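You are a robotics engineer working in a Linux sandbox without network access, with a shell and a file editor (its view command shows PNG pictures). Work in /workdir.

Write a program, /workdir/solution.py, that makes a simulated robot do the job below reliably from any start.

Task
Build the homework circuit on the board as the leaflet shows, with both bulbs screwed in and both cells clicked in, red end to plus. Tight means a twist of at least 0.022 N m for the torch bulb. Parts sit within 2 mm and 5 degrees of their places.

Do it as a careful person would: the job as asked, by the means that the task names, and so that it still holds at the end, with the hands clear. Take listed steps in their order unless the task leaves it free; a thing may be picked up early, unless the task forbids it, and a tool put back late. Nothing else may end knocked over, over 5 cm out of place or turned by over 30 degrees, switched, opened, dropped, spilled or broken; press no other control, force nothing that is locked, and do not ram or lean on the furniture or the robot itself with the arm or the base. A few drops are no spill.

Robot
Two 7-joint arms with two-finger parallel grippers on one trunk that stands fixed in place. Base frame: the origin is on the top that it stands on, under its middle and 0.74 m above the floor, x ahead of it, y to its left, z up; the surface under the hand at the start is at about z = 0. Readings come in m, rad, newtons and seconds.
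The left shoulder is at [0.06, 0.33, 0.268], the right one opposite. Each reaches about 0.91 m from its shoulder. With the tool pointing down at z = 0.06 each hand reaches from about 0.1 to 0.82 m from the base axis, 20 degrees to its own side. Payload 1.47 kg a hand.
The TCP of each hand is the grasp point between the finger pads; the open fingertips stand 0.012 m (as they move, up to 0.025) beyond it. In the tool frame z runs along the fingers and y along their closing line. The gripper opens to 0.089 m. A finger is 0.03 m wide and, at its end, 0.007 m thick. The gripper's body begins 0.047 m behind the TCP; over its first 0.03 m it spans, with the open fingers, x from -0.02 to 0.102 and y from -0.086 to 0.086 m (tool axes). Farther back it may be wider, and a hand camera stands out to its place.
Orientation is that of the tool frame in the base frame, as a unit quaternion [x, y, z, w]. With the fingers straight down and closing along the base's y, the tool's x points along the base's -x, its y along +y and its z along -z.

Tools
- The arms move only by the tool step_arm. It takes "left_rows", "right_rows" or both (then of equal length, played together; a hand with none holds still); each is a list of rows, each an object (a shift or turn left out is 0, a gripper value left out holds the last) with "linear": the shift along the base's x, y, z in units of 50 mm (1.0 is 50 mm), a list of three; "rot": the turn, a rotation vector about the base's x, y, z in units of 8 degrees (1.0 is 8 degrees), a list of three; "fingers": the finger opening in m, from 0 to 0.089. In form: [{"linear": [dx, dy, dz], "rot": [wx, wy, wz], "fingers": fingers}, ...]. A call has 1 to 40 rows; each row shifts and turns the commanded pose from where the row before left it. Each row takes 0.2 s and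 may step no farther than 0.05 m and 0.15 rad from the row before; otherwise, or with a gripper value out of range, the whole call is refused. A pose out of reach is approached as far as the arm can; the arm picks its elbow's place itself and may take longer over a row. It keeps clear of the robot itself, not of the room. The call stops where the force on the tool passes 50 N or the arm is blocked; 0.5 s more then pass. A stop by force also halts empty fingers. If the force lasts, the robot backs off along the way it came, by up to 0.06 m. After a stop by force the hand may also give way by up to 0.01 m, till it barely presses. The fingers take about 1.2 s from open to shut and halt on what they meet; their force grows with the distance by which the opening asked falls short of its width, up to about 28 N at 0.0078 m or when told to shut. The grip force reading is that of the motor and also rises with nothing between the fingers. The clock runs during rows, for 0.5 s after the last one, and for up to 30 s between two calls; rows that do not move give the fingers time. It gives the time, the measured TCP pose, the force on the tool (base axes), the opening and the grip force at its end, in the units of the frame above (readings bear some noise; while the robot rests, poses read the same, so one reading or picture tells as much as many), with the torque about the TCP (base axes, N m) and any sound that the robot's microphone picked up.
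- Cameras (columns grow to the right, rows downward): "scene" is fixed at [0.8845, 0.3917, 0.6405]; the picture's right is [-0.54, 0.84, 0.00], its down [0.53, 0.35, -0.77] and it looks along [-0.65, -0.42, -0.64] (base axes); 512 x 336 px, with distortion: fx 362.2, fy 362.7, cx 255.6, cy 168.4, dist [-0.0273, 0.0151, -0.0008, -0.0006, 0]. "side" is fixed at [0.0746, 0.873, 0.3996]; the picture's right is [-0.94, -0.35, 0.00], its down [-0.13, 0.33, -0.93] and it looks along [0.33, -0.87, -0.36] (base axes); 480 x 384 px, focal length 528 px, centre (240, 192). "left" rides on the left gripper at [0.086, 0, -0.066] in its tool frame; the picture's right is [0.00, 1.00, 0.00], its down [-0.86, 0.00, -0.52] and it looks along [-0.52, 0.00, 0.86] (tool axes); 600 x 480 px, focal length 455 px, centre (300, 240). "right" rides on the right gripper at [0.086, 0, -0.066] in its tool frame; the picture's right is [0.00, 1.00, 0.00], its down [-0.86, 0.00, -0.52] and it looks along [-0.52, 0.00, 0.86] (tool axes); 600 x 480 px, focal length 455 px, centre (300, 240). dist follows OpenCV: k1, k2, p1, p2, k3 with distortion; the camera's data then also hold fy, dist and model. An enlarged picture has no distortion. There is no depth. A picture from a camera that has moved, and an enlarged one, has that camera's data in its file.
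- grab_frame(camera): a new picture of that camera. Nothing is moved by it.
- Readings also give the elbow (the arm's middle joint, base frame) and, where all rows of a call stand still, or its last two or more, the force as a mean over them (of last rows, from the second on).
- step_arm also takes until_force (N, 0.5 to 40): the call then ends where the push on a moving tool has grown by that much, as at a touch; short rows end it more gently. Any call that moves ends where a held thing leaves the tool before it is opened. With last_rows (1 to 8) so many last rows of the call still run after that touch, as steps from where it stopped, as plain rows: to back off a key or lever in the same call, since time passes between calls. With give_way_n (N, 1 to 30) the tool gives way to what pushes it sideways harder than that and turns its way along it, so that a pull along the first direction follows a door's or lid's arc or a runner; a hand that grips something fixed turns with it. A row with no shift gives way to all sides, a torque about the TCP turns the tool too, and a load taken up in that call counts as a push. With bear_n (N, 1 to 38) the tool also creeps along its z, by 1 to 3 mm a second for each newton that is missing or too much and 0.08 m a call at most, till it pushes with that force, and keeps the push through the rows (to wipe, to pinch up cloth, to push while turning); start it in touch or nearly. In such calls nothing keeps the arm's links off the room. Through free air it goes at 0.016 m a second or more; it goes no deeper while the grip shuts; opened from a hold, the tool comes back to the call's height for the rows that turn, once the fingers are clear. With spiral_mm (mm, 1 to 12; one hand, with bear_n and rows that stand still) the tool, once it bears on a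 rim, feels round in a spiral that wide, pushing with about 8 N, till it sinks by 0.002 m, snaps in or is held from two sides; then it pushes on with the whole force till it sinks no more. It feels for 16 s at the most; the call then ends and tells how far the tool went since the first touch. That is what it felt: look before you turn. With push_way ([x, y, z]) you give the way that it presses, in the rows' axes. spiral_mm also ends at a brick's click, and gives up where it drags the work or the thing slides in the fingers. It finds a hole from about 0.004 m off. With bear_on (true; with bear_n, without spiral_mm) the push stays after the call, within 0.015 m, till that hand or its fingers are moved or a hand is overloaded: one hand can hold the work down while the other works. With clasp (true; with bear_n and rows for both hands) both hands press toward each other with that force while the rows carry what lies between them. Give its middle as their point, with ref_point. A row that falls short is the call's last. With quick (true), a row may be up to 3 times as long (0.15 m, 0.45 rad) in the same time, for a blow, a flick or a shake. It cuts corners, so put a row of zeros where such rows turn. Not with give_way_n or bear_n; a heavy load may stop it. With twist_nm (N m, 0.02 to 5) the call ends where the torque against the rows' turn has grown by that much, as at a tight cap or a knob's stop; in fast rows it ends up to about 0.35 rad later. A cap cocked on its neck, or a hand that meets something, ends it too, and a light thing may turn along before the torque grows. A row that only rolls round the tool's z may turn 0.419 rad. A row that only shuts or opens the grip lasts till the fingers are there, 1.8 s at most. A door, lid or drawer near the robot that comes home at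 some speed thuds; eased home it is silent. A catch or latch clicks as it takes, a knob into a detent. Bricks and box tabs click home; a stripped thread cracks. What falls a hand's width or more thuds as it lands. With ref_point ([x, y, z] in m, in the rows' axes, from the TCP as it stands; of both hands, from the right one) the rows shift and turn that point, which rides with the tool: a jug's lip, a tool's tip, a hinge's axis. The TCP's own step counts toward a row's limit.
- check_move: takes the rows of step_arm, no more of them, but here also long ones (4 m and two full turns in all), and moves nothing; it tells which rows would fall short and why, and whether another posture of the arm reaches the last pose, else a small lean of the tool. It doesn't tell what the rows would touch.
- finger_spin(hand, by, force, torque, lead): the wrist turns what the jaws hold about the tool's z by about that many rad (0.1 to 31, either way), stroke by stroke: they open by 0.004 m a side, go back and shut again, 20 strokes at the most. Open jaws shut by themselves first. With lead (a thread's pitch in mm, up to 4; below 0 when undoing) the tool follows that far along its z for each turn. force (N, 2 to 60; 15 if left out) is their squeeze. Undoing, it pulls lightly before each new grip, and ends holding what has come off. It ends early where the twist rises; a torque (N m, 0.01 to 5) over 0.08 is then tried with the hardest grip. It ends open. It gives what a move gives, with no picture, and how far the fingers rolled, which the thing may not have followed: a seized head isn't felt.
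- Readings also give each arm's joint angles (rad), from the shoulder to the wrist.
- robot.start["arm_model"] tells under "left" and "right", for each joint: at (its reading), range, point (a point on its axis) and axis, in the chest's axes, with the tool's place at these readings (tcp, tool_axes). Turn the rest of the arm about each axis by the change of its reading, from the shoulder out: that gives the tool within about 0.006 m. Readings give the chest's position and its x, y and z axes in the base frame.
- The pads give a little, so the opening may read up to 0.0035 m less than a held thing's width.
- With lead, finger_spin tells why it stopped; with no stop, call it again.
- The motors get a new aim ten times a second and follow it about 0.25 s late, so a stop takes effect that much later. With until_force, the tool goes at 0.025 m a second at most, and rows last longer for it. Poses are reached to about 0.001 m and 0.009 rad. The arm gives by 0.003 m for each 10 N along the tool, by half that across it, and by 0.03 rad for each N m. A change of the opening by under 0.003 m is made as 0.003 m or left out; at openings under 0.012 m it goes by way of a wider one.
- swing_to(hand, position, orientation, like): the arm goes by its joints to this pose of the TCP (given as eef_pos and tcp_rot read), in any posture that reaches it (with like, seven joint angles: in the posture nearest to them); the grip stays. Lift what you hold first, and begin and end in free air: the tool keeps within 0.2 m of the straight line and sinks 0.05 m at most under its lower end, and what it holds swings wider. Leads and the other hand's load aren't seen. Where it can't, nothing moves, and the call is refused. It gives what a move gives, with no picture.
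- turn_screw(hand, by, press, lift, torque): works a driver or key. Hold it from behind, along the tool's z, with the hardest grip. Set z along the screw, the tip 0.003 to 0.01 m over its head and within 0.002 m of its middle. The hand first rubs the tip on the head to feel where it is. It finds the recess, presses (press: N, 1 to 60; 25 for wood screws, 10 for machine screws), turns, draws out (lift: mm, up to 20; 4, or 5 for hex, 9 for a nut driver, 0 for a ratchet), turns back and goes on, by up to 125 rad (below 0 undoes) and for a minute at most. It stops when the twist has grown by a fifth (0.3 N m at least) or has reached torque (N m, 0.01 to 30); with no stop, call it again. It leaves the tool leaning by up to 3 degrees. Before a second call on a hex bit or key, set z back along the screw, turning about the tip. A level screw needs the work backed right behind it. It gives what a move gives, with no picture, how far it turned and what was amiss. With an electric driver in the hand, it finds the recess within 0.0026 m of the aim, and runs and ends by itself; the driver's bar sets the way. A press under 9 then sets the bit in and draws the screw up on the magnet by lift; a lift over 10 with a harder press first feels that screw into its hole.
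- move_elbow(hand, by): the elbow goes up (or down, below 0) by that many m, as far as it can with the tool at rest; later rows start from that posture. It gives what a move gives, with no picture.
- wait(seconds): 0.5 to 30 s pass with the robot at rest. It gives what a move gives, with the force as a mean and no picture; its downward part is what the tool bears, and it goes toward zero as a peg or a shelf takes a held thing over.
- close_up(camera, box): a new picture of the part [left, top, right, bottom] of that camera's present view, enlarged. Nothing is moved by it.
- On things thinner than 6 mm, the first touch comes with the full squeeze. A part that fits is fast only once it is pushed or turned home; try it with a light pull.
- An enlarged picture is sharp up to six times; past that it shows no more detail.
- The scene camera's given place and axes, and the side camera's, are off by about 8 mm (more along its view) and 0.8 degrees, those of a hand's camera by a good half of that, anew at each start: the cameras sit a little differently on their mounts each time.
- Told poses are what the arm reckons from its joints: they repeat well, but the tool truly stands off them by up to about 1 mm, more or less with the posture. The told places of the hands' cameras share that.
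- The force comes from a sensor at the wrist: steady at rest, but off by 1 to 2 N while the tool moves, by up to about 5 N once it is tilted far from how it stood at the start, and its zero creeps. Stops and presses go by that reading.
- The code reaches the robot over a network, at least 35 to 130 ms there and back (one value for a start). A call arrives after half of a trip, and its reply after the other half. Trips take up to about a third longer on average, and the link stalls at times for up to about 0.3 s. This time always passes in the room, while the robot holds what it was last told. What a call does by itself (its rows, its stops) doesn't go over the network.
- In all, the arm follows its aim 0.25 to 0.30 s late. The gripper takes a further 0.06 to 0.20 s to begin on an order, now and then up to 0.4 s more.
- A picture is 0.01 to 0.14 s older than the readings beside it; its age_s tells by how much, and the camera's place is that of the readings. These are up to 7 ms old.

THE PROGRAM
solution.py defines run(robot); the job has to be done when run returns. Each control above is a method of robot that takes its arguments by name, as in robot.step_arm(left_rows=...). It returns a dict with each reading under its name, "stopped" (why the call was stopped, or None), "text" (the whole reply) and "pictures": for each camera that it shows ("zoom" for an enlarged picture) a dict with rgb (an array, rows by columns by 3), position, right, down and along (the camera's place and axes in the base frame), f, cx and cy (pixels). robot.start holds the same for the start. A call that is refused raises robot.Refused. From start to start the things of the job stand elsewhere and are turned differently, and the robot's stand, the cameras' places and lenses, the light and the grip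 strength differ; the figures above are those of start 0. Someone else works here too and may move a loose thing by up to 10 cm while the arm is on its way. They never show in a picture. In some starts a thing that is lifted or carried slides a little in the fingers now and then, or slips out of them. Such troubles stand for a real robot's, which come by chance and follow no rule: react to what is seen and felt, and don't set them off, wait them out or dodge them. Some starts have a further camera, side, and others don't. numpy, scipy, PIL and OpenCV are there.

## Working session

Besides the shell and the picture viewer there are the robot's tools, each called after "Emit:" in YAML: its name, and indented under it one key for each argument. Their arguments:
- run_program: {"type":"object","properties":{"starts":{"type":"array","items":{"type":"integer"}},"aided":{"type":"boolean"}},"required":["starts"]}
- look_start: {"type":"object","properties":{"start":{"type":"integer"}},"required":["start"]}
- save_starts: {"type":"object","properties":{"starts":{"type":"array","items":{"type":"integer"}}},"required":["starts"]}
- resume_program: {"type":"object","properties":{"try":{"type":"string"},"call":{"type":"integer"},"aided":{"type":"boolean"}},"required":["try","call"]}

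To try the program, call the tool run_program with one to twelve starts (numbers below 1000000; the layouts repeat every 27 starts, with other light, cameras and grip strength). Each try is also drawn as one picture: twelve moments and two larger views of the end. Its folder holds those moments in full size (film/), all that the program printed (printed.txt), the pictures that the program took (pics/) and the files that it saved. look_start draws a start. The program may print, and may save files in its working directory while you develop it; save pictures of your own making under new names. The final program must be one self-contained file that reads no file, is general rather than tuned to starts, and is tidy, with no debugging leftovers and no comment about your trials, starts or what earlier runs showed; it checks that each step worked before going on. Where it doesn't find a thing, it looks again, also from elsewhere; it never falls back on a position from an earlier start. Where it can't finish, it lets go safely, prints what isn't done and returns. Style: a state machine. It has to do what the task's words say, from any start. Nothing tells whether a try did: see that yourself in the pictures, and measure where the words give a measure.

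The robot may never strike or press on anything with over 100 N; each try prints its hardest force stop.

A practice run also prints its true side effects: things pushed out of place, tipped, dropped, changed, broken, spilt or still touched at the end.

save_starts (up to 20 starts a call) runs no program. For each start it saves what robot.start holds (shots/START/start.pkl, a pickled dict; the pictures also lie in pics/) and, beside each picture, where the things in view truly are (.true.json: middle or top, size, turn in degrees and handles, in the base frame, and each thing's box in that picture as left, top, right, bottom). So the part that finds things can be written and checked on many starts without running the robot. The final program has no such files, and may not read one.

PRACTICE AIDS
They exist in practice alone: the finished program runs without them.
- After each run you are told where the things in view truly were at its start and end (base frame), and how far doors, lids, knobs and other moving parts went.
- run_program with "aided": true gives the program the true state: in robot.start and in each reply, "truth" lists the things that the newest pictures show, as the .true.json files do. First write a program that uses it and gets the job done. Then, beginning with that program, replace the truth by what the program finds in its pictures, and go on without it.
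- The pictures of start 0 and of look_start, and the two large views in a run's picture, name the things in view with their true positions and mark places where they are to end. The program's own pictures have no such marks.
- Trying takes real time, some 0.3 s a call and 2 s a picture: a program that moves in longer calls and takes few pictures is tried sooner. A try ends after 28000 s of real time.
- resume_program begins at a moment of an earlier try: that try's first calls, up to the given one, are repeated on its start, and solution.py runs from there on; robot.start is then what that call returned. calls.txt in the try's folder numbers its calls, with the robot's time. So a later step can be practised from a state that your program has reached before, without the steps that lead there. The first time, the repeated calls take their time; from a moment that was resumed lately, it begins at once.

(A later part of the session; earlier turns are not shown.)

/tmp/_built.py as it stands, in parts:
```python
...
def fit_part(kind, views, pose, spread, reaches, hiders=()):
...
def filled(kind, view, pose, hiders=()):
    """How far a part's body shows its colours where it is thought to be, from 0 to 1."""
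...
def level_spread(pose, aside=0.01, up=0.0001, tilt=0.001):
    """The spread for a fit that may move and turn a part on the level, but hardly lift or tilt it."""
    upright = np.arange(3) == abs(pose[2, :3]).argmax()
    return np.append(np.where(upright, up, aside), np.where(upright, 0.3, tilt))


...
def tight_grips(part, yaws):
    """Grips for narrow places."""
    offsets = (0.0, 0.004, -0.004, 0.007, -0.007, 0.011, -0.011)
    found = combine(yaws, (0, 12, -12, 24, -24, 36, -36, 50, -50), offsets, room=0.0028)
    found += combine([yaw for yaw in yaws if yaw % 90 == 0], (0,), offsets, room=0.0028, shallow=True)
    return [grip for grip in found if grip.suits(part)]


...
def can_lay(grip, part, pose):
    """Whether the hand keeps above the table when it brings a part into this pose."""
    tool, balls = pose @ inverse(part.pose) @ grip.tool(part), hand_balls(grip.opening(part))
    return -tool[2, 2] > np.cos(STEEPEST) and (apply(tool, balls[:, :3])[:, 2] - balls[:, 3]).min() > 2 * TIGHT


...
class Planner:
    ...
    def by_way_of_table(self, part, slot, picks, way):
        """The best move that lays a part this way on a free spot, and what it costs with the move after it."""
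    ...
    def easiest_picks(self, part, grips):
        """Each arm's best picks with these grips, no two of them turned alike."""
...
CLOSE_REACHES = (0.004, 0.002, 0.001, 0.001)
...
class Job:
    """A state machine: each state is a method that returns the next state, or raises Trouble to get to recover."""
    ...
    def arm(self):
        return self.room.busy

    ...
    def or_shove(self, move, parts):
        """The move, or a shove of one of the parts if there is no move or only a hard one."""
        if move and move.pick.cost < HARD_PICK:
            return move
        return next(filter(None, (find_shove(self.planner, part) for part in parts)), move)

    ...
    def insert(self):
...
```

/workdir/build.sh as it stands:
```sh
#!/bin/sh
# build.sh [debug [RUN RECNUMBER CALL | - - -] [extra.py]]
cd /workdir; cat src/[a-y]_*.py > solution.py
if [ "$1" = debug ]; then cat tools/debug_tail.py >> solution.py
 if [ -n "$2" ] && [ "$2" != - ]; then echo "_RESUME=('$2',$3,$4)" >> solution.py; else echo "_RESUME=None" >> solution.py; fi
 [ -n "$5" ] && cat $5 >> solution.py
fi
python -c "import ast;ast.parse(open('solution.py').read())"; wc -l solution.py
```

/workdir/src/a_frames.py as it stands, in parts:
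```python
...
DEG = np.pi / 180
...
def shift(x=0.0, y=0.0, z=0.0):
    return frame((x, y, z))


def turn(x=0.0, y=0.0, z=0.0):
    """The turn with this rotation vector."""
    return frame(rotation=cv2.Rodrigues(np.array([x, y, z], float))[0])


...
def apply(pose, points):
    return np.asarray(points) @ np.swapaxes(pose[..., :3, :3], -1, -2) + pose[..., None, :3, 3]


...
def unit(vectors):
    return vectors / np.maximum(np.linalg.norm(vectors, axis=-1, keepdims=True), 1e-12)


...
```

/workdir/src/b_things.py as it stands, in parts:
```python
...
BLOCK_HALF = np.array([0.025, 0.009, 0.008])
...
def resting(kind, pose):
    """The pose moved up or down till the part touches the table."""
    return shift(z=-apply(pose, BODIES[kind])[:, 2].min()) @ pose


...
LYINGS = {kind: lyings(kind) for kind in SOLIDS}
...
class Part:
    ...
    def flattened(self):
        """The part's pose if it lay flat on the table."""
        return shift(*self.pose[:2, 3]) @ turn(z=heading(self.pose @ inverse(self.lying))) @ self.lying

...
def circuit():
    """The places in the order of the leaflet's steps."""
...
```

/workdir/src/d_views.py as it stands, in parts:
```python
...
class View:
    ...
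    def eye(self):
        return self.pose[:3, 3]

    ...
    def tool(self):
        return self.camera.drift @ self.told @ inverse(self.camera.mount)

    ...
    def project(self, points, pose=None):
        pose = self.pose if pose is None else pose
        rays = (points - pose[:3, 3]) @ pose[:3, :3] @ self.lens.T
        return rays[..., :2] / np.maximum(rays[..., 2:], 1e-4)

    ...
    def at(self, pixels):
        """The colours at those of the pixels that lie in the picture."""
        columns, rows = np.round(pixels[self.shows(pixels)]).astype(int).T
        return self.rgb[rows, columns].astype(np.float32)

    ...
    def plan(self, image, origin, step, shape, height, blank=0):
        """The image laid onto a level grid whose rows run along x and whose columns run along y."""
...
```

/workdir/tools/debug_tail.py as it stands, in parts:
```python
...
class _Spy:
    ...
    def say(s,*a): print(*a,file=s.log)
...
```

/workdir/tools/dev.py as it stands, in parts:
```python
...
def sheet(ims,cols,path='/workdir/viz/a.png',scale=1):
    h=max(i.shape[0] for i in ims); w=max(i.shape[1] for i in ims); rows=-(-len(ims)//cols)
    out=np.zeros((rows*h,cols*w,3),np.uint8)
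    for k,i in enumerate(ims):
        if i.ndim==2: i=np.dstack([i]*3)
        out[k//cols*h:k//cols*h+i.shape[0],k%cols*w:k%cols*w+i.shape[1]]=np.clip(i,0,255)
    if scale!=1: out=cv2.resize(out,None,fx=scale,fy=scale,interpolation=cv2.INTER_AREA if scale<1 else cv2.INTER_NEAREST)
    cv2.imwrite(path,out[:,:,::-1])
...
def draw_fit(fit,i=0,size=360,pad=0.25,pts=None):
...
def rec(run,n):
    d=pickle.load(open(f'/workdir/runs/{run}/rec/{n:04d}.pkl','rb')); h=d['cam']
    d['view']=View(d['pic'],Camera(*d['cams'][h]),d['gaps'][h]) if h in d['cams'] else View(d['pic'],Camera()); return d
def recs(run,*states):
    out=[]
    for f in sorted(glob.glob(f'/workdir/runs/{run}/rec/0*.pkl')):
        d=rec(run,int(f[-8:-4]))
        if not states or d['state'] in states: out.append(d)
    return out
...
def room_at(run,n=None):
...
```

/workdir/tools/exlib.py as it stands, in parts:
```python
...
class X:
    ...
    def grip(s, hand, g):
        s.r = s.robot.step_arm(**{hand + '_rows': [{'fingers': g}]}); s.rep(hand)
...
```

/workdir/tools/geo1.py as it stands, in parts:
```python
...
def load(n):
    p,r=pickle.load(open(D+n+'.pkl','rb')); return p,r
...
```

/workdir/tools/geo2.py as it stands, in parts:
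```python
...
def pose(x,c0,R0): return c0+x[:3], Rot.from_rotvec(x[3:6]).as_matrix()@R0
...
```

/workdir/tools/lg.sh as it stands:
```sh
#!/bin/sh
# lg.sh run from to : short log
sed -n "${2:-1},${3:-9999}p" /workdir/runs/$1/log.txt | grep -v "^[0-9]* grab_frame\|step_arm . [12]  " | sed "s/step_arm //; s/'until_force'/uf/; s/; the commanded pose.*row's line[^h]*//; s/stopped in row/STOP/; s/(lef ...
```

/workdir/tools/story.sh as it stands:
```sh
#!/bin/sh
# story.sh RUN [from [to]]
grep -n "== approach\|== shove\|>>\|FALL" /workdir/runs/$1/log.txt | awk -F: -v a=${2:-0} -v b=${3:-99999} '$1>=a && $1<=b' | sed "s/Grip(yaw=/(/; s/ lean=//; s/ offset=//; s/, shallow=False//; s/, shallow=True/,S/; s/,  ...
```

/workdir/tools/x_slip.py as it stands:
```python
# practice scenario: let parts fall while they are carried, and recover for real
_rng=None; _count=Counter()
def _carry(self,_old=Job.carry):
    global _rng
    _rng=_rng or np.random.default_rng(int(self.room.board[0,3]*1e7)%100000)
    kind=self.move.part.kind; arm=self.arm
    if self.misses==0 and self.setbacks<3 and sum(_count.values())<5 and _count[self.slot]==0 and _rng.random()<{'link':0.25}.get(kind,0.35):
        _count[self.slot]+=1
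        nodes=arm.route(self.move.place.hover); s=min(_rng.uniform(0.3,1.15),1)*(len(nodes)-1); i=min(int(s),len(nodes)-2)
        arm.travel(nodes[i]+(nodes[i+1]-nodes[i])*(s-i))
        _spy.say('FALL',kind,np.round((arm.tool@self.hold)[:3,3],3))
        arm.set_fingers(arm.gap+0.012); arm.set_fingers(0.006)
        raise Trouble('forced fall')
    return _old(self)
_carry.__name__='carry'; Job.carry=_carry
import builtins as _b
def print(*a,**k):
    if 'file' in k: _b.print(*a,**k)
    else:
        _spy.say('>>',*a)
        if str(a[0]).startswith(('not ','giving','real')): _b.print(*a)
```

```bash
cd /workdir && python - <<'EOF'
import glob,pickle,os,shutil
for d in glob.glob('runs/01[56]_*')+glob.glob('runs/02[89]_*')+glob.glob('runs/03[01]_*'): shutil.rmtree(d+'/rec',ignore_errors=True)
for d in glob.glob('runs/017_*')+glob.glob('runs/02[357]_*'):
    seen=False
    for f in sorted(glob.glob(d+'/rec/0*.pkl')):
        if seen: os.remove(f)
        elif pickle.load(open(f,'rb'))['state']=='approach': seen=True
EOF
du -sh runs; cat >> tools/x_slip.py <<'EOF'
def _choose(self,_old=Job.choose):
    return self.finish if _tm.time()-_spy.t0>3600 else _old(self)
_choose.__name__='choose'; Job.choose=_choose
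EOF
./build.sh debug - - - tools/x_slip.py
```

```text
2.5G	runs
2479 solution.py
```

Emit:
run_program:
  starts: [114,117,115,120]
  aided: true

```text
start 114: the program ran to its end; ended at 1964 s after 1140 calls; force stops 0; side effects: none; picture: runs/032_start114/film.png
truly, at the start (base frame, m): blue link middle [0.339, 0.318, 0.008], turned -167.0 degrees; blue link middle [0.551, 0.264, 0.008], turned 153.0 degrees; blue link middle [0.173, 0.258, 0.008], turned 80.0 degrees; blue link middle [0.444, 0.374, 0.008], turned 167.0 degrees; blue link middle [0.128, 0.142, 0.008], turned 134.0 degrees; red switch block middle [0.148, 0.053, 0.014], turned 162.0 degrees; green resistor block middle [0.416, 0.189, 0.011], turned 155.0 degrees; yellow bulb holder middle [0.254, -0.167, 0.013], turned -9.0 degrees; yellow bulb holder middle [0.08, -0.145, 0.013], turned 123.0 degrees; torch bulb middle [0.556, -0.303, 0.007], turned 88.0 degrees; red-tipped cell middle [0.171, -0.377, 0.007], turned 120.0 degrees; torch bulb middle [0.232, -0.25, 0.007], turned -110.0 degrees; red-tipped cell middle [0.159, -0.166, 0.007], turned 7.0 degrees; circuit leaflet middle [0.571, -0.035, 0.133], turned -91.0 degrees; wooden push knob middle [0.365, 0.425, 0.017], turned -90.0 degrees; rubber buffer middle [0.3, 0.425, 0.007], turned -90.0 degrees
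truly, at the end (base frame, m): blue link middle [0.35, 0.125, 0.02], turned 0.0 degrees; blue link middle [0.28, 0.055, 0.02], turned 0.0 degrees; blue link middle [0.35, -0.085, 0.02], turned 0.0 degrees; blue link middle [0.315, 0.089, 0.02], turned 89.0 degrees; blue link middle [0.315, -0.05, 0.02], turned -90.0 degrees; red switch block middle [0.385, -0.051, 0.026], turned 89.0 degrees; green resistor block middle [0.28, -0.015, 0.023], turned 179.0 degrees; yellow bulb holder middle [0.315, 0.02, 0.025], turned -89.0 degrees; yellow bulb holder middle [0.245, 0.02, 0.025], turned 90.0 degrees; torch bulb middle [0.245, 0.02, 0.043], turned -158.0 degrees; red-tipped cell middle [0.385, 0.09, 0.023], turned -90.0 degrees; torch bulb middle [0.315, 0.02, 0.043], turned -88.0 degrees; red-tipped cell middle [0.385, 0.02, 0.023], turned -90.0 degrees; steel barrel middle [0.245, 0.515, 0.045], turned -90.0 degrees
real 2083 s, 1139 calls, 180 pictures

start 117: the program ran to its end; ended at 1729 s after 1000 calls; force stops 0; side effects: none; picture: runs/032_start117/film.png
truly, at the start (base frame, m): blue link middle [0.107, 0.063, 0.008], turned 44.0 degrees; blue link middle [0.369, 0.275, 0.008], turned -152.0 degrees; blue link middle [0.072, 0.178, 0.008], turned -127.0 degrees; blue link middle [0.381, 0.215, 0.008], turned 169.0 degrees; blue link middle [0.16, 0.238, 0.008], turned 66.0 degrees; red switch block middle [0.246, -0.14, 0.014], turned -65.0 degrees; green resistor block middle [0.296, 0.331, 0.011], turned 8.0 degrees; yellow bulb holder middle [0.106, -0.244, 0.013], turned -3.0 degrees; yellow bulb holder middle [0.082, -0.055, 0.013], turned -177.0 degrees; torch bulb middle [0.186, -0.126, 0.007], turned -87.0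 degrees; red-tipped cell middle [0.064, -0.196, 0.007], turned -140.0 degrees; torch bulb middle [0.564, -0.19, 0.007], turned -79.0 degrees; red-tipped cell middle [0.361, -0.078, 0.007], turned 25.0 degrees; circuit leaflet middle [0.557, 0.115, 0.133], turned -87.0 degrees; bulb and cell rack middle [0.363, -0.189, 0.007], turned -99.0 degrees; wooden push knob middle [0.315, 0.475, 0.017], turned -90.0 degrees
truly, at the end (base frame, m): blue link middle [0.23, 0.105, 0.02], turned 0.0 degrees; blue link middle [0.265, 0.14, 0.02], turned -90.0 degrees; blue link middle [0.265, 0.0, 0.02], turned 90.0 degrees; blue link middle [0.3, 0.174, 0.02], turned 180.0 degrees; blue link middle [0.3, -0.035, 0.02], turned 180.0 degrees; red switch block middle [0.335, 0.0, 0.026], turned 90.0 degrees; green resistor block middle [0.23, 0.035, 0.023], turned 0.0 degrees; yellow bulb holder middle [0.195, 0.07, 0.025], turned 90.0 degrees; yellow bulb holder middle [0.265, 0.07, 0.025], turned 90.0 degrees; torch bulb middle [0.265, 0.07, 0.043], turned 11.0 degrees; red-tipped cell middle [0.335, 0.07, 0.023], turned -90.0 degrees; torch bulb middle [0.195, 0.07, 0.043], turned -111.0 degrees; red-tipped cell middle [0.335, 0.14, 0.023], turned -90.0 degrees; steel barrel middle [0.195, 0.565, 0.045], turned -90.0 degrees; white piston middle [0.29, 0.565, 0.066], turned -90.0 degrees; pillar block middle [0.275, 0.872, 0.013], turned 0.0 degrees
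real 1733 s, 1000 calls, 153 pictures

start 115: the program ran to its end; ended at 2083 s after 1236 calls; force stops 0; side effects: none; picture: runs/032_start115/film.png
truly, at the start (base frame, m): blue link middle [0.352, 0.201, 0.008], turned 4.0 degrees; blue link middle [0.307, 0.301, 0.008], turned 142.0 degrees; blue link middle [0.118, 0.218, 0.008], turned -110.0 degrees; blue link middle [0.445, 0.346, 0.008], turned -95.0 degrees; blue link middle [0.169, 0.325, 0.008], turned -102.0 degrees; red switch block middle [0.156, 0.015, 0.014], turned -66.0 degrees; green resistor block middle [0.364, 0.272, 0.011], turned -87.0 degrees; yellow bulb holder middle [0.305, -0.303, 0.013], turned -91.0 degrees; yellow bulb holder middle [0.168, 0.111, 0.013], turned 123.0 degrees; torch bulb middle [0.576, -0.263, 0.007], turned 36.0 degrees; red-tipped cell middle [0.127, -0.189, 0.007], turned 81.0 degrees; torch bulb middle [0.492, -0.278, 0.007], turned -123.0 degrees; red-tipped cell middle [0.288, -0.202, 0.007], turned -122.0 degrees; wooden push knob middle [0.365, 0.425, 0.017], turned -90.0 degrees; bulb and cell rack middle [0.395, -0.223, 0.007], turned -90.0 degrees; circuit leaflet middle [0.588, 0.106, 0.133], turned -95.0 degrees
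truly, at the end (base frame, m): blue link middle [0.315, 0.089, 0.02], turned -90.0 degrees; blue link middle [0.35, 0.125, 0.02], turned 0.0 degrees; blue link middle [0.28, 0.055, 0.02], turned 180.0 degrees; blue link middle [0.35, -0.085, 0.02], turned -180.0 degrees; blue link middle [0.315, -0.05, 0.02], turned 90.0 degrees; red switch block middle [0.385, -0.051, 0.026], turned 90.0 degrees; green resistor block middle [0.28, -0.015, 0.023], turned 180.0 degrees; yellow bulb holder middle [0.315, 0.02, 0.025], turned -90.0 degrees; yellow bulb holder middle [0.245, 0.02, 0.025], turned -89.0 degrees; torch bulb middle [0.245, 0.02, 0.043], turned 148.0 degrees; red-tipped cell middle [0.385, 0.09, 0.023], turned -90.0 degrees; torch bulb middle [0.315, 0.02, 0.043], turned -33.0 degrees; red-tipped cell middle [0.385, 0.02, 0.023], turned -90.0 degrees; steel barrel middle [0.245, 0.515, 0.045], turned -90.0 degrees
real 2063 s, 1234 calls, 186 pictures

start 120: the program ran to its end; ended at 1913 s after 1104 calls; force stops 0; side effects: none; picture: runs/032_start120/film.png
truly, at the start (base frame, m): blue link middle [0.077, -0.056, 0.008], turned -57.0 degrees; blue link middle [0.018, 0.191, 0.008], turned -2.0 degrees; blue link middle [0.296, 0.279, 0.008], turned 144.0 degrees; blue link middle [0.111, 0.18, 0.008], turned 109.0 degrees; blue link middle [0.417, 0.119, 0.008], turned -25.0 degrees; red switch block middle [0.494, -0.29, 0.014], turned -115.0 degrees; green resistor block middle [0.368, 0.331, 0.011], turned -177.0 degrees; yellow bulb holder middle [0.169, -0.37, 0.013], turned -168.0 degrees; yellow bulb holder middle [0.415, -0.112, 0.013], turned -17.0 degrees; torch bulb middle [0.433, -0.214, 0.007], turned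 -167.0 degrees; red-tipped cell middle [0.214, -0.266, 0.007], turned -152.0 degrees; torch bulb middle [0.099, -0.207, 0.007], turned -88.0 degrees; red-tipped cell middle [0.098, -0.117, 0.007], turned 33.0 degrees; circuit leaflet middle [0.566, -0.01, 0.133], turned -89.0 degrees; bulb and cell rack middle [0.345, -0.223, 0.007], turned -90.0 degrees; wooden push knob middle [0.315, 0.425, 0.017], turned -90.0 degrees
truly, at the end (base frame, m): blue link middle [0.265, -0.05, 0.02], turned 90.0 degrees; blue link middle [0.3, -0.085, 0.02], turned 180.0 degrees; blue link middle [0.265, 0.09, 0.02], turned 90.0 degrees; blue link middle [0.23, 0.055, 0.02], turned -179.0 degrees; blue link middle [0.3, 0.125, 0.02], turned 180.0 degrees; red switch block middle [0.335, -0.05, 0.026], turned 90.0 degrees; green resistor block middle [0.23, -0.015, 0.023], turned 180.0 degrees; yellow bulb holder middle [0.195, 0.02, 0.025], turned -89.0 degrees; yellow bulb holder middle [0.265, 0.02, 0.025], turned 90.0 degrees; torch bulb middle [0.265, 0.02, 0.043], turned 11.0 degrees; red-tipped cell middle [0.335, 0.09, 0.023], turned -90.0 degrees; torch bulb middle [0.195, 0.02, 0.043], turned -69.0 degrees; red-tipped cell middle [0.335, 0.02, 0.023], turned -91.0 degrees; steel barrel middle [0.195, 0.515, 0.045], turned -90.0 degrees; red crossbar middle [0.162, 0.87, 0.007], turned -90.0 degrees; pillar block middle [0.275, 0.822, 0.013], turned 0.0 degrees
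real 1944 s, 1103 calls, 170 pictures
```

```bash
cd /workdir; for r in 114 117 115 120; do echo "--- $r"; tools/story.sh 032_start$r | grep -v "slot cost" | cut -c1-110; done
```

```text
--- 114
70:FALL switch [0.254 0.03 0.069]
93:switch l (90,0,-0.004,S,n) TABLE cost 3.5 [ 0.304 -0.048 0.021] 
195:FALL resistor [ 0.28 -0.016 0.074]
218:resistor r (90,12,-0.007,n) TABLE cost 1.8 [ 0.303 -0.027 0.022] 
239:resistor r (90,-24,-0.007,n) TABLE cost 2.2 [0.16 0.019 0.009] 
343:holder l (270,-15,0.0) TABLE cost 1.4 [ 0.081 -0.145 0.008] 
582:cell l (90,15,0.0) TABLE cost 1.3 [ 0.16 -0.167 0.007] 
657:cell r (0,-30,0.0) TABLE cost 5.1 [ 0.171 -0.377 0.007] 
669:FALL cell [ 0.25 -0.359 0.053]
738:bulb l (0,-15,0.0) TABLE cost 1.9 [ 0.236 -0.254 0.007] 
799:bulb r (0,36,0.0,n) TABLE cost 3.7 [ 0.551 -0.301 0.007] 
832:FALL bulb [0.31 0.145 0.058]
855:bulb r (180,0,0.0) TABLE cost 0.5 [0.265 0.222 0.007] 
939:>> real 2083 s, 1139 calls, 180 pictures
--- 117
62:>> the switch is not where it was
186:holder l (270,-24,-0.007,n) TABLE cost 3.0 [ 0.106 -0.243 0.008] 
256:FALL link [0.342 0.245 0.071]
330:>> carry: the right arm did not get to where it was sent: stopped (right hand): the held thing l the tool
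418:link r (90,-15,0.0) TABLE cost 1.7 [0.071 0.178 0.008] 
474:link r (0,-30,-0.014) TABLE cost 4.2 [0.159 0.238 0.008] 
486:>> grasp: the link did not come up with the hand: stopped in row 7 (right hand): the held thing l the tool
504:link r (270,-24,0.0,n) TABLE cost 3.7 [0.164 0.245 0.008] 
517:>> grasp: the link did not come up with the hand: stopped in row 7 (right hand): the held thing l the tool
569:cell l (0,-15,0.0) TABLE cost 2.4 [ 0.064 -0.196 0.007] 
633:cell l (90,0,0.0) TABLE cost 0.9 [ 0.36 -0.077 0.007] 
709:bulb l (180,0,0.0) TABLE cost 0.6 [ 0.18 -0.128 0.007] 
771:bulb r (0,0,0.011,n) TABLE cost 5.0 [ 0.569 -0.191 0.007] 
856:>> real 1733 s, 1000 calls, 153 pictures
--- 115
177:FALL holder [0.232 0.041 0.073]
201:holder r (180,0,0.0,n) TABLE cost 0.6 [0.147 0.035 0.009] 
223:holder r (270,-24,-0.007,n) TABLE cost 2.1 [0.16 0.039 0.009] 
376:FALL link [0.308 0.073 0.074]
398:link r (270,-50,0.0,n) TABLE cost 1.8 [0.274 0.115 0.023] 
437:>> approach: there is no room for the fingers at the link
476:link r (90,-30,0.0) TABLE cost 2.0 [0.17 0.325 0.008] 
488:FALL link [0.26 0.2 0.063]
545:link r (90,-12,-0.011,n) TABLE cost 2.7 [0.171 0.053 0.009] 
559:FALL link [ 0.164 -0.027 0.063]
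581:link l (270,-12,-0.007,n) TABLE cost 3.1 [ 0.179 -0.053 0.008] 
613:link l (270,-12,-0.011,n) TABLE cost 3.4 [ 0.166 -0.031 0.009] 
774:bulb l (0,15,0.0) TABLE cost 1.9 [ 0.497 -0.283 0.007] 
837:bulb r (0,0,0.011,n) TABLE cost 4.4 [ 0.582 -0.267 0.007] 
870:FALL bulb [0.246 0.017 0.123]
895:bulb l (0,0,0.0) TABLE cost 1.0 [ 0.123 -0.06 0.009] 
989:>> real 2063 s, 1234 calls, 186 pictures
--- 120
68:FALL switch [ 0.495 -0.289 0.1 ]
134:>> the resistor is not where it was
149:resistor l (270,0,-0.006) TABLE cost 1.8 [0.443 0.299 0.008] 
245:holder l (0,30,0.014) TABLE cost 3.5 [ 0.168 -0.37 0.008] 
314:>> grasp: the link did not come up with the hand: stopped in row 7 (right hand): the held thing l the tool
418:>> carry: the right arm did not get to where it was sent: stopped (right hand): the held thing l the tool
471:link r (0,50,0.0,n) TABLE cost 2.3 [0.017 0.192 0.008] 
505:FALL link [ 0.234 -0.004 0.079]
527:link r (180,0,0.0,S,n) TABLE cost 2.3 [0.229 0.022 0.02 ] 
549:link l (180,-15,-0.014) TABLE cost 3.5 [ 0.076 -0.055 0.008] 
606:link r (270,-24,-0.007,n) TABLE cost 2.3 [0.12 0.1 0.008] 
609:>> approach: there is no clear way for the arm
612:link r (90,-12,-0.007,n) TABLE cost 4.0 [0.12 0.1 0.008] 
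626:FALL link [0.122 0.088 0.048]
650:link r (90,50,0.0,n) TABLE cost 2.3 [0.128 0.098 0.009] 
728:>> approach: there is no room for the fingers at the cell
744:FALL cell [0.335 0.02 0.103]
809:>> insert: the cell went down beside its place
884:bulb l (90,-15,0.0) TABLE cost 3.6 [ 0.103 -0.208 0.007] 
966:>> real 1944 s, 1103 calls, 170 pictures
```

```bash
cd /workdir && cat > /tmp/t.py <<'EOF'
import sys; sys.path.insert(0,'tools')
from dev import *
def show(m): return 'NONE' if m is None else '%s%s(%d,%d,%.0f%s) %.1f/%.1f lean %.0f'%('' if m.slot else 'T:',m.arm.hand[0],m.grip.yaw,m.grip.lean,m.grip.offset*1000,'s'*m.grip.shallow,m.pick.cost,m.place.cost,np.arccos(-m.place.tool[2,2])/DEG)
for run,xy,yaw in (('032_start114',(.159,-.002),129),('032_start117',(.322,.289),99)):
  A=[r for r in recs(run,'approach') if r['part'][0]=='holder']; n=A[-1]['n']
  for L in (3,4):
    room=room_at(run,n); P=Planner(room); sl=circuit()[3]
    part=[p for p in room.parts if p.kind=='holder' and not p.raised][0]; part.pose=shift(*xy)@turn(z=yaw*DEG)@LYINGS['holder'][L]; out=[]
    for k in range(4):
        t=time.time(); i=[k for k,l in enumerate(LYINGS[part.kind]) if l is part.lying][0]; m=P.plan([part],sl); out.append('L%d %s %s[%.0fs]'%(i,show(m),m and m.goal[:2,3],time.time()-t))
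        if m is None or m.slot: break
        part.pose=m.goal; part.pose=part.flattened()
    print(run,' | '.join(out),flush=True)
EOF
python /tmp/t.py; W=170 tools/lg.sh 032_start115 195 262 | grep -v swing
```

```text
032_start114 L3 T:r(90,-24,-7) 0.2/0.7 lean 41 [0.167 0.084][1s] | L0 r(0,0,0) 0.3/0.3 lean 0 [0.245 0.019][0s]
032_start114 L4 T:l(270,-12,-11) 2.4/1.3 lean 53 [0.168 0.079][1s] | L0 r(180,0,0) 0.2/0.3 lean 0 [0.245 0.019][0s]
032_start117 L3 T:l(270,36,7) 1.8/1.5 lean 29 [0.3   0.258][0s] | L0 r(0,0,0) 0.1/0.3 lean 0 [0.195 0.07 ][0s]
032_start117 L4 T:r(270,-12,-11) 0.4/1.6 lean 53 [0.296 0.243][1s] | L0 r(0,0,0) 0.1/0.3 lean 0 [0.195 0.07 ][0s]
   height holder None
== choose t=452
== approach t=455 holder right G(180, 0, 0.0, room=0.0028) TABLE cost 0.6 [0.147 0.035 0.009] -> [0.16  0.039 0.009]
   part holder hits 74/77 sure 0.96 moved [ 0.  0. -0.] [ 0.  -0.1 -0. ] err [4.9 1.5 5. ] yaw 105.2/-75.0
== grasp t=472
309 r 15 {uf: 4.0} [0.1434, 0.034, 0.0305] F [0.3, 0.0, 0.1] gap 0.0314 0.1 
314 r 7  [0.1433, 0.0344, 0.0856] F [0.2, 0.2, -0.2] gap 0.0259 23.2 
== carry t=483
== lay_down t=492
317 r 13 {uf: 4.0} [0.1637, 0.0436, 0.04] F [0.4, 0.2, -0.2] gap 0.0259 23.0 
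318 r 16 {uf: 4.0} [0.1638, 0.0438, 0.0307] F [0.3, 0.0, 0.5] gap 0.0259 22.9 STOP 14 forcehe tool got
321 r 7  [0.1631, 0.0438, 0.0858] F [0.2, 0.3, 0.1] gap 0.0311 0.1 
== choose t=506
== approach t=507 holder right G(270, -24, -0.007, room=0.0028) TABLE cost 2.1 [0.16  0.039 0.009] -> [ 0.167 -0.017  0.011]
   part holder hits 108/109 sure 0.99 moved [-0.4  0.1 -0.2] [-0.  -0.2  0. ] err [-4.4 -3.3  4.9] yaw -59.8/120.0
== grasp t=514
329 r 15 {uf: 4.0} [0.167, 0.0443, 0.0303] F [0.1, 0.5, 0.1] gap 0.0551 0.1 
334 r 7  [0.1673, 0.0442, 0.0855] F [0.1, 0.3, -0.3] gap 0.05 22.8 
== carry t=524
== lay_down t=531
337 r 13 {uf: 4.0} [0.181, -0.0082, 0.0382] F [0.0, 0.6, -0.2] gap 0.05 22.8 
338 r 15 {uf: 4.0} [0.1813, -0.0081, 0.0278] F [0.2, 0.4, 0.5] gap 0.05 22.9 STOP 13 forcehe tool got
341 r 7  [0.181, -0.0085, 0.083] F [0.1, 0.4, -0.1] gap 0.0559 0.0 
== search t=542
   board share 0.98 n 147 moved [-0.   0.2  0.2] [ 0.   -0.01 -0.01]
   board share 0.95 n 141 moved [-0.1  0.2 -0. ] [ 0.    0.   -0.01]
   board share 1.00 n 115 moved [-0.1  0.5  0.2] [-0.   -0.01  0.  ]
   height holder None
== choose t=572
== approach t=572 holder left G(0, 0, 0.0, room=0.0045) slot cost 0.7 [ 0.173 -0.013  0.008] -> [0.245 0.019 0.02 ]
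   part holder hits 103/111 sure 0.93 moved [-0.1 -0.2 -0. ] [-0.  0. -0.] err [ 0.4 -0.4 -0. ] yaw 120.2/-60.0
== grasp t=588
```

```bash
cd /workdir && cat > tools/x_side.py <<'EOF'
# practice scenario: tip a holder again and again and let the machine right it
_trials=[0]; _rng=np.random.default_rng(1)
def _choose(self,_old=Job.choose):
    if _tm.time()-_spy.t0>2400: return None
    self.slot=sl=[s for s in self.slots if s.kind=='holder'][-1]
    hs=[p for p in self.room.parts if p.kind=='holder' and not p.raised]
    if not hs: return None
    tipped=[p for p in hs if p.tipped]
    if tipped:
        self.move=self.or_shove(self.planner.plan(tipped[:1],sl),tipped[:1])
        _spy.say('>> tipped',np.round(tipped[0].pose[:3,2],2),self.setbacks)
        if self.setbacks>8 or not self.move: return None
        return self.shove if isinstance(self.move,Shove) else self.approach
    _trials[0]+=1; self.setbacks=0
    if _trials[0]>7: return None
    spots=Planner.free_spots
    Planner.free_spots=lambda s,p:list(_rng.permutation(spots(s,p)))
    try:
        for part in sorted(hs,key=lambda p:np.linalg.norm(p.pose[:3,3]-self.room.board[:3,3])):
            way=resting('holder',turn(x=_rng.choice([-62,62])*DEG)@part.lying)
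            picks=self.planner.easiest_picks(part,[g for g in tight_grips(part,(90,270)) if can_lay(g,part,way)])
            self.move=self.planner.by_way_of_table(part,sl,picks,way)[0]
            if self.move: break
    finally: Planner.free_spots=spots
    _spy.say('>> TIP',_trials[0])
    return self.approach if self.move else None
_choose.__name__='choose'; Job.choose=_choose
import builtins as _b
def print(*a,**k):
    if 'file' in k: _b.print(*a,**k)
    else:
        _spy.say('>>',*a)
        if str(a[0]).startswith(('real',)): _b.print(*a)
EOF
./build.sh debug - - - tools/x_side.py
```

```text
2488 solution.py
```

Emit:
run_program:
  starts: [114,117]
  aided: true

```text
start 114: the program ran to its end; ended at 1363 s after 828 calls; force stops 0; side effects: none; picture: runs/033_start114/film.png
truly, at the start (base frame, m): blue link middle [0.339, 0.318, 0.008], turned -167.0 degrees; blue link middle [0.551, 0.264, 0.008], turned 153.0 degrees; blue link middle [0.173, 0.258, 0.008], turned 80.0 degrees; blue link middle [0.444, 0.374, 0.008], turned 167.0 degrees; blue link middle [0.128, 0.142, 0.008], turned 134.0 degrees; red switch block middle [0.148, 0.053, 0.014], turned 162.0 degrees; green resistor block middle [0.416, 0.189, 0.011], turned 155.0 degrees; yellow bulb holder middle [0.254, -0.167, 0.013], turned -9.0 degrees; yellow bulb holder middle [0.08, -0.145, 0.013], turned 123.0 degrees; torch bulb middle [0.556, -0.303, 0.007], turned 88.0 degrees; red-tipped cell middle [0.171, -0.377, 0.007], turned 120.0 degrees; torch bulb middle [0.232, -0.25, 0.007], turned -110.0 degrees; red-tipped cell middle [0.159, -0.166, 0.007], turned 7.0 degrees; circuit leaflet middle [0.571, -0.035, 0.133], turned -91.0 degrees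; wooden push knob middle [0.365, 0.425, 0.017], turned -90.0 degrees; rubber buffer middle [0.3, 0.425, 0.007], turned -90.0 degrees
truly, at the end (base frame, m): blue link middle [0.339, 0.318, 0.008], turned -167.0 degrees; blue link middle [0.551, 0.264, 0.008], turned 153.0 degrees; blue link middle [0.173, 0.258, 0.008], turned 80.0 degrees; blue link middle [0.444, 0.374, 0.008], turned 167.0 degrees; blue link middle [0.128, 0.142, 0.008], turned 134.0 degrees; red switch block middle [0.148, 0.053, 0.014], turned 162.0 degrees; green resistor block middle [0.416, 0.189, 0.011], turned 155.0 degrees; yellow bulb holder middle [0.289, -0.143, 0.013], turned 150.0 degrees; yellow bulb holder middle [0.309, 0.205, 0.013], turned 120.0 degrees; torch bulb middle [0.556, -0.303, 0.007], turned 88.0 degrees; red-tipped cell middle [0.171, -0.377, 0.007], turned 120.0 degrees; torch bulb middle [0.232, -0.25, 0.007], turned -110.0 degrees; red-tipped cell middle [0.159, -0.166, 0.007], turned 7.0 degrees; wooden push knob middle [0.365, 0.425, 0.017], turned -90.0 degrees; rubber buffer middle [0.3, 0.425, 0.007], turned -90.0 degrees; orange seal ring middle [0.228, 0.42, 0.004], turned -90.0 degrees
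real 1201 s, 828 calls, 134 pictures

start 117: the program ran to its end; ended at 1354 s after 850 calls; force stops 0; side effects: none; picture: runs/033_start117/film.png
truly, at the start (base frame, m): blue link middle [0.107, 0.063, 0.008], turned 44.0 degrees; blue link middle [0.369, 0.275, 0.008], turned -152.0 degrees; blue link middle [0.072, 0.178, 0.008], turned -127.0 degrees; blue link middle [0.381, 0.215, 0.008], turned 169.0 degrees; blue link middle [0.16, 0.238, 0.008], turned 66.0 degrees; red switch block middle [0.246, -0.14, 0.014], turned -65.0 degrees; green resistor block middle [0.296, 0.331, 0.011], turned 8.0 degrees; yellow bulb holder middle [0.106, -0.244, 0.013], turned -3.0 degrees; yellow bulb holder middle [0.082, -0.055, 0.013], turned -177.0 degrees; torch bulb middle [0.186, -0.126, 0.007], turned -87.0 degrees; red-tipped cell middle [0.064, -0.196, 0.007], turned -140.0 degrees; torch bulb middle [0.564, -0.19, 0.007], turned -79.0 degrees; red-tipped cell middle [0.361, -0.078, 0.007], turned 25.0 degrees; circuit leaflet middle [0.557, 0.115, 0.133], turned -87.0 degrees; bulb and cell rack middle [0.363, -0.189, 0.007], turned -99.0 degrees; wooden push knob middle [0.315, 0.475, 0.017], turned -90.0 degrees
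truly, at the end (base frame, m): blue link middle [0.107, 0.063, 0.008], turned 44.0 degrees; blue link middle [0.369, 0.275, 0.008], turned -152.0 degrees; blue link middle [0.072, 0.178, 0.008], turned -127.0 degrees; blue link middle [0.381, 0.215, 0.008], turned 169.0 degrees; blue link middle [0.16, 0.238, 0.008], turned 66.0 degrees; red switch block middle [0.246, -0.14, 0.014], turned -65.0 degrees; green resistor block middle [0.296, 0.331, 0.011], turned 8.0 degrees; yellow bulb holder middle [0.106, -0.244, 0.013], turned -3.0 degrees; yellow bulb holder middle [0.414, -0.001, 0.013], turned 150.0 degrees; torch bulb middle [0.186, -0.126, 0.007], turned -87.0 degrees; red-tipped cell middle [0.064, -0.196, 0.007], turned -140.0 degrees; torch bulb middle [0.564, -0.19, 0.007], turned -79.0 degrees; red-tipped cell middle [0.361, -0.078, 0.007], turned 25.0 degrees; circuit leaflet middle [0.557, 0.115, 0.133], turned -87.0 degrees; bulb and cell rack middle [0.363, -0.189, 0.007], turned -99.0 degrees; steel barrel middle [0.195, 0.565, 0.045], turned -90.0 degrees
real 1214 s, 849 calls, 152 pictures
```

```bash
cd /workdir; for r in 114 117; do echo "--- $r"; tools/story.sh 033_start$r | cut -c1-90 | cut -d: -f2- | sed 's/holder //; s/TABLE cost//' | tr '\n' ' ' | sed 's/>> TIP/\nTIP/g'; echo; done
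```

```text
--- 114

TIP 1 l (90,-12,-0.007,n)  2.4 [ 0.254 -0.167 0.008]  >> tipped [0.5 0.87 0. ] 1 r (270,50,0.0,n)  2.6 [ 0.327 -0.15 0.009]  
TIP 2 l (90,-24,-0.007,n)  2.2 [ 0.26 -0.151 0.008]  >> tipped [1. 0. 0.] 1 l (90,-12,-0.011,n)  2.5 [ 0.292 -0.161 0.009]  
TIP 3 l (270,0,-0.007,n)  2.8 [ 0.25 -0.156 0.008]  >> the is not where it was 
TIP 4 l (90,-24,-0.007,n)  2.1 [ 0.25 -0.156 0.008]  >> tipped [ 1. -0. 0.] 1 l (270,-12,-0.011,n)  1.4 [ 0.273 -0.162 0.009]  
TIP 5 l (270,-24,-0.007,n)  1.6 [ 0.17 -0.087 0.008]  >> tipped [0.5 0.87 0. ] 1 l (90,-12,-0.011,n)  2.5 [ 0.266 -0.31 0.009]  
TIP 6 l (270,-12,-0.007,n)  2.0 [ 0.305 -0.152 0.008]  >> tipped [0.87 0.5 0. ] 1 l (90,-24,-0.007,n)  2.9 [ 0.21 -0.295 0.009]  
TIP 7 r (270,-24,-0.007,n)  2.3 [ 0.081 -0.145 0.008]  >> tipped [ 0.87 -0.5 0. ] 1 l (90,-12,-0.011,n)  2.1 [0.292 0.254 0.009]  >> real 1201 s, 828 calls, 134 pictures 
--- 117

TIP 1 r (90,-24,-0.011,n)  7.0 [ 0.082 -0.055 0.008]  >> tipped [1. 0. 0.] 1 r (270,-24,-0.007,n)  2.6 [ 0.128 -0.09 0.009]  
TIP 2 r (90,0,-0.011,n)  4.9 [0.132 0.137 0.008]  >> the is not where it was 
TIP 3 r (90,36,0.004,n)  2.2 [0.132 0.137 0.008]  >> tipped [0.5 0.87 0. ] 1 l (90,-12,-0.011,n)  1.8 [ 0.226 -0.239 0.009]  
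TIP 4 l (90,0,-0.007,n)  4.8 [ 0.13 -0.091 0.008]  >> the is not where it was 
TIP 5 r (270,-24,-0.007,n)  1.8 [ 0.13 -0.091 0.008]  >> tipped [ 1. -0. 0.] 1 r (270,-12,-0.011,n)  2.0 [0.253 0.251 0.009]  
TIP 6 r (90,50,0.0,n)  1.9 [0.13 0.136 0.008]  >> tipped [0.86 0.51 0. ] 1 l (90,-12,-0.011,n)  2.3 [ 0.27 -0.203 0.009]  
TIP 7 r (270,-12,-0.007,n)  1.9 [ 0.414 -0.001 0.008]  >> the is not where it was >> real 1214 s, 849 calls, 152 pictures 
```

```bash
cd /workdir && cat > /tmp/t.py <<'EOF'
import sys; sys.path.insert(0,'tools')
from dev import *
ims=[]
for run in ('033_start114','033_start117'):
    L=open(f'runs/{run}/log.txt').read().split('\n')
    print([l.split()[5] for l in L if l.startswith('   part holder')])
    for i,l in enumerate(L):
        if 'not where it was' in l:
            print(L[i-1]); n=int(L[i-2].split()[0]); r=rec(run,n); v=r['view']; pose=r['part'][1]
            fit=fit_part('holder',[v],pose,level_spread(pose),CLOSE_REACHES); print(fit.share,filled('holder',v,fit.pose))
            ims.append(draw_fit(fit,size=400))
sheet(ims,4)
EOF
python /tmp/t.py
```

```text
['0.95', '1.00', '0.97', '0.98', '0.46', '0.97', '0.98', '0.95', '0.91', '0.99', '0.93', '0.94', '0.93']
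   part holder hits 76/109 sure 0.46 moved [-0.1  0.1 -0. ] [ 0.  0. -0.] err [ 0.  -0.3 -0. ] yaw 120.0/120.0
0.6972477064220184 0.6589816411336262
['0.92', '0.99', '0.51', '0.75', '0.91', '0.45', '0.94', '0.94', '0.95', '0.95', '0.47']
   part holder hits 78/109 sure 0.51 moved [ 0.4  0.2 -0. ] [-0. -0. -0.] err [ 0.3 -0.4 -0. ] yaw -60.2/-60.0
0.7155963302752294 0.7193767596513797
   part holder hits 77/109 sure 0.45 moved [-0.   0.1 -0. ] [-0.   0.  -0.1] err [ 0.2  0.5 -0. ] yaw -89.7/-90.0
0.7064220183486238 0.6433728422713183
   part holder hits 83/109 sure 0.47 moved [-0.7 -0.1 -0. ] [ 0.  0. -0.] err [ 0.6 -0.  -0. ] yaw 150.0/150.0
0.7614678899082569 0.6197092349712664
```

View /workdir/viz/a.png

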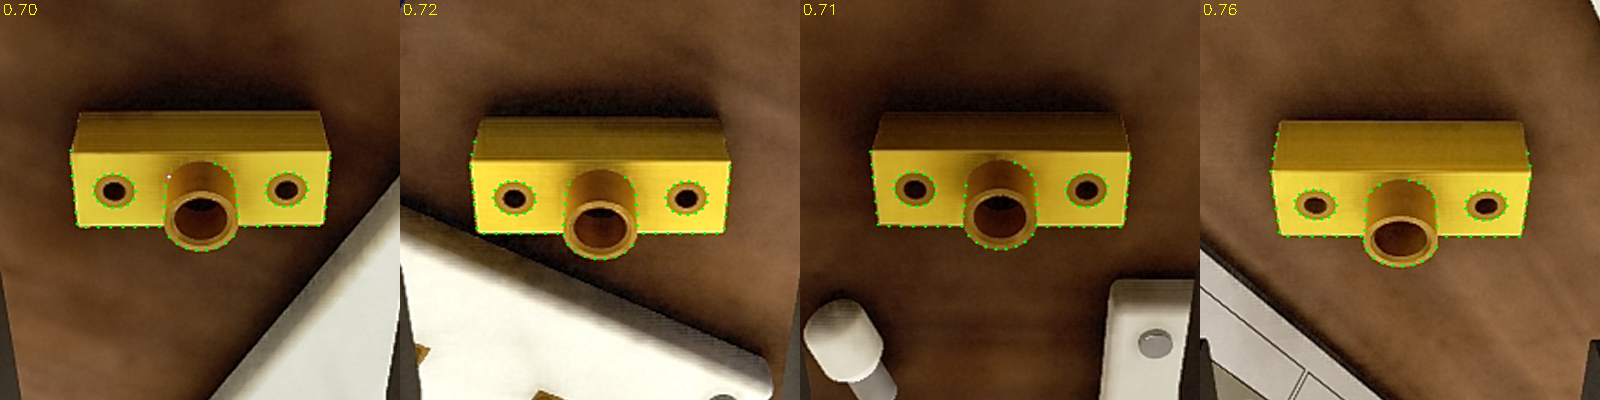

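```bash
cd /workdir && cat > /tmp/t.py <<'EOF'
import sys; sys.path.insert(0,'tools')
from dev import *
def hsv(v,P):
    c=(v.at(v.project(P))*v.camera.gains)[None]
    if not c.size: return None
    h,s,val=cv2.split(cv2.cvtColor(c,cv2.COLOR_RGB2HSV)); s=s*val/(val+6)
    return np.percentile((h+60)%360-60,[10,50,90]).round(0),np.percentile(s,[10,50,90]).round(2),np.median(val).round()
for run in sorted(glob.glob('runs/03[23]_*'))+sorted(glob.glob('runs/027_*')):
    run=run[5:]; k=0
    for r in recs(run,'approach'):
        if r['part'][0]!='holder' or r['part'][1][2,3]>.01 or r['part'][1][2,2]<.9: continue
        v=r['view']; pose=fit_part('holder',[v],r['part'][1],level_spread(r['part'][1]),CLOSE_REACHES).pose
        for ax,sg in ((1,1),(1,-1),(0,1),(0,-1)):
            c=np.zeros(3); c[ax]=sg*BLOCK_HALF[ax]; n=pose[:3,ax]*sg; cosv=unit(v.eye-apply(pose,[c])[0])@n
            if cosv>.25 and k<2:
                P=np.array([c+a*np.eye(3)[1-ax]*BLOCK_HALF[1-ax]+(0,0,b*.008) for a in np.linspace(-.8,.8,15) for b in np.linspace(-.7,.7,7)])
                T=np.array([(x,y,-.008) for x in np.linspace(-.05,.05,15) for y in (-.04,-.03,.03,.04)])
                k+=1; print(run,'cos %.2f'%cosv,*hsv(v,apply(pose,P)),' table',*hsv(v,apply(pose,T)))
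EOF
python /tmp/t.py
```

```text
032_start114 cos 0.40 [30. 32. 34.] [0.88 0.91 0.92] 74.0  table [20. 24. 25.] [0.63 0.68 0.73] 58.0
032_start114 cos 0.63 [47. 49. 50.] [0.83 0.85 0.86] 184.0  table [23. 24. 26.] [0.59 0.65 0.7 ] 70.0
032_start115 cos 0.40 [31. 33. 35.] [0.85 0.89 0.92] 68.0  table [19. 24. 26.] [0.26 0.68 0.72] 68.0
032_start115 cos 0.42 [38. 39. 40.] [0.88 0.91 0.93] 90.0  table [22. 25. 27.] [0.46 0.67 0.74] 62.0
032_start117 cos 0.66 [46. 47. 48.] [0.86 0.87 0.88] 172.0  table [22. 24. 26.] [0.59 0.69 0.75] 51.0
032_start117 cos 0.70 [41. 42. 42.] [0.9  0.91 0.93] 116.0  table [ 23.  25. 235.] [0.07 0.65 0.72] 55.0
032_start120 cos 0.38 [30. 33. 35.] [0.87 0.9  0.93] 73.0  table [23. 25. 27.] [0.4  0.68 0.72] 76.0
032_start120 cos 0.38 [33. 34. 36.] [0.86 0.89 0.92] 61.0  table [15. 24. 42.] [0.11 0.68 0.76] 51.0
033_start114 cos 0.64 [39. 40. 40.] [0.9  0.92 0.94] 98.0  table [21. 24. 25.] [0.67 0.71 0.75] 52.0
033_start114 cos 0.73 [41. 42. 43.] [0.89 0.91 0.92] 134.0  table [23. 41. 60.] [0.02 0.3  0.84] 183.0
033_start117 cos 0.75 [39. 40. 40.] [0.89 0.91 0.93] 111.0  table [22. 24. 43.] [0.58 0.66 0.81] 75.0
033_start117 cos 0.55 [27. 37. 38.] [0.85 0.87 0.9 ] 73.0  table [17. 25. 38.] [0.19 0.63 0.74] 68.0
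```

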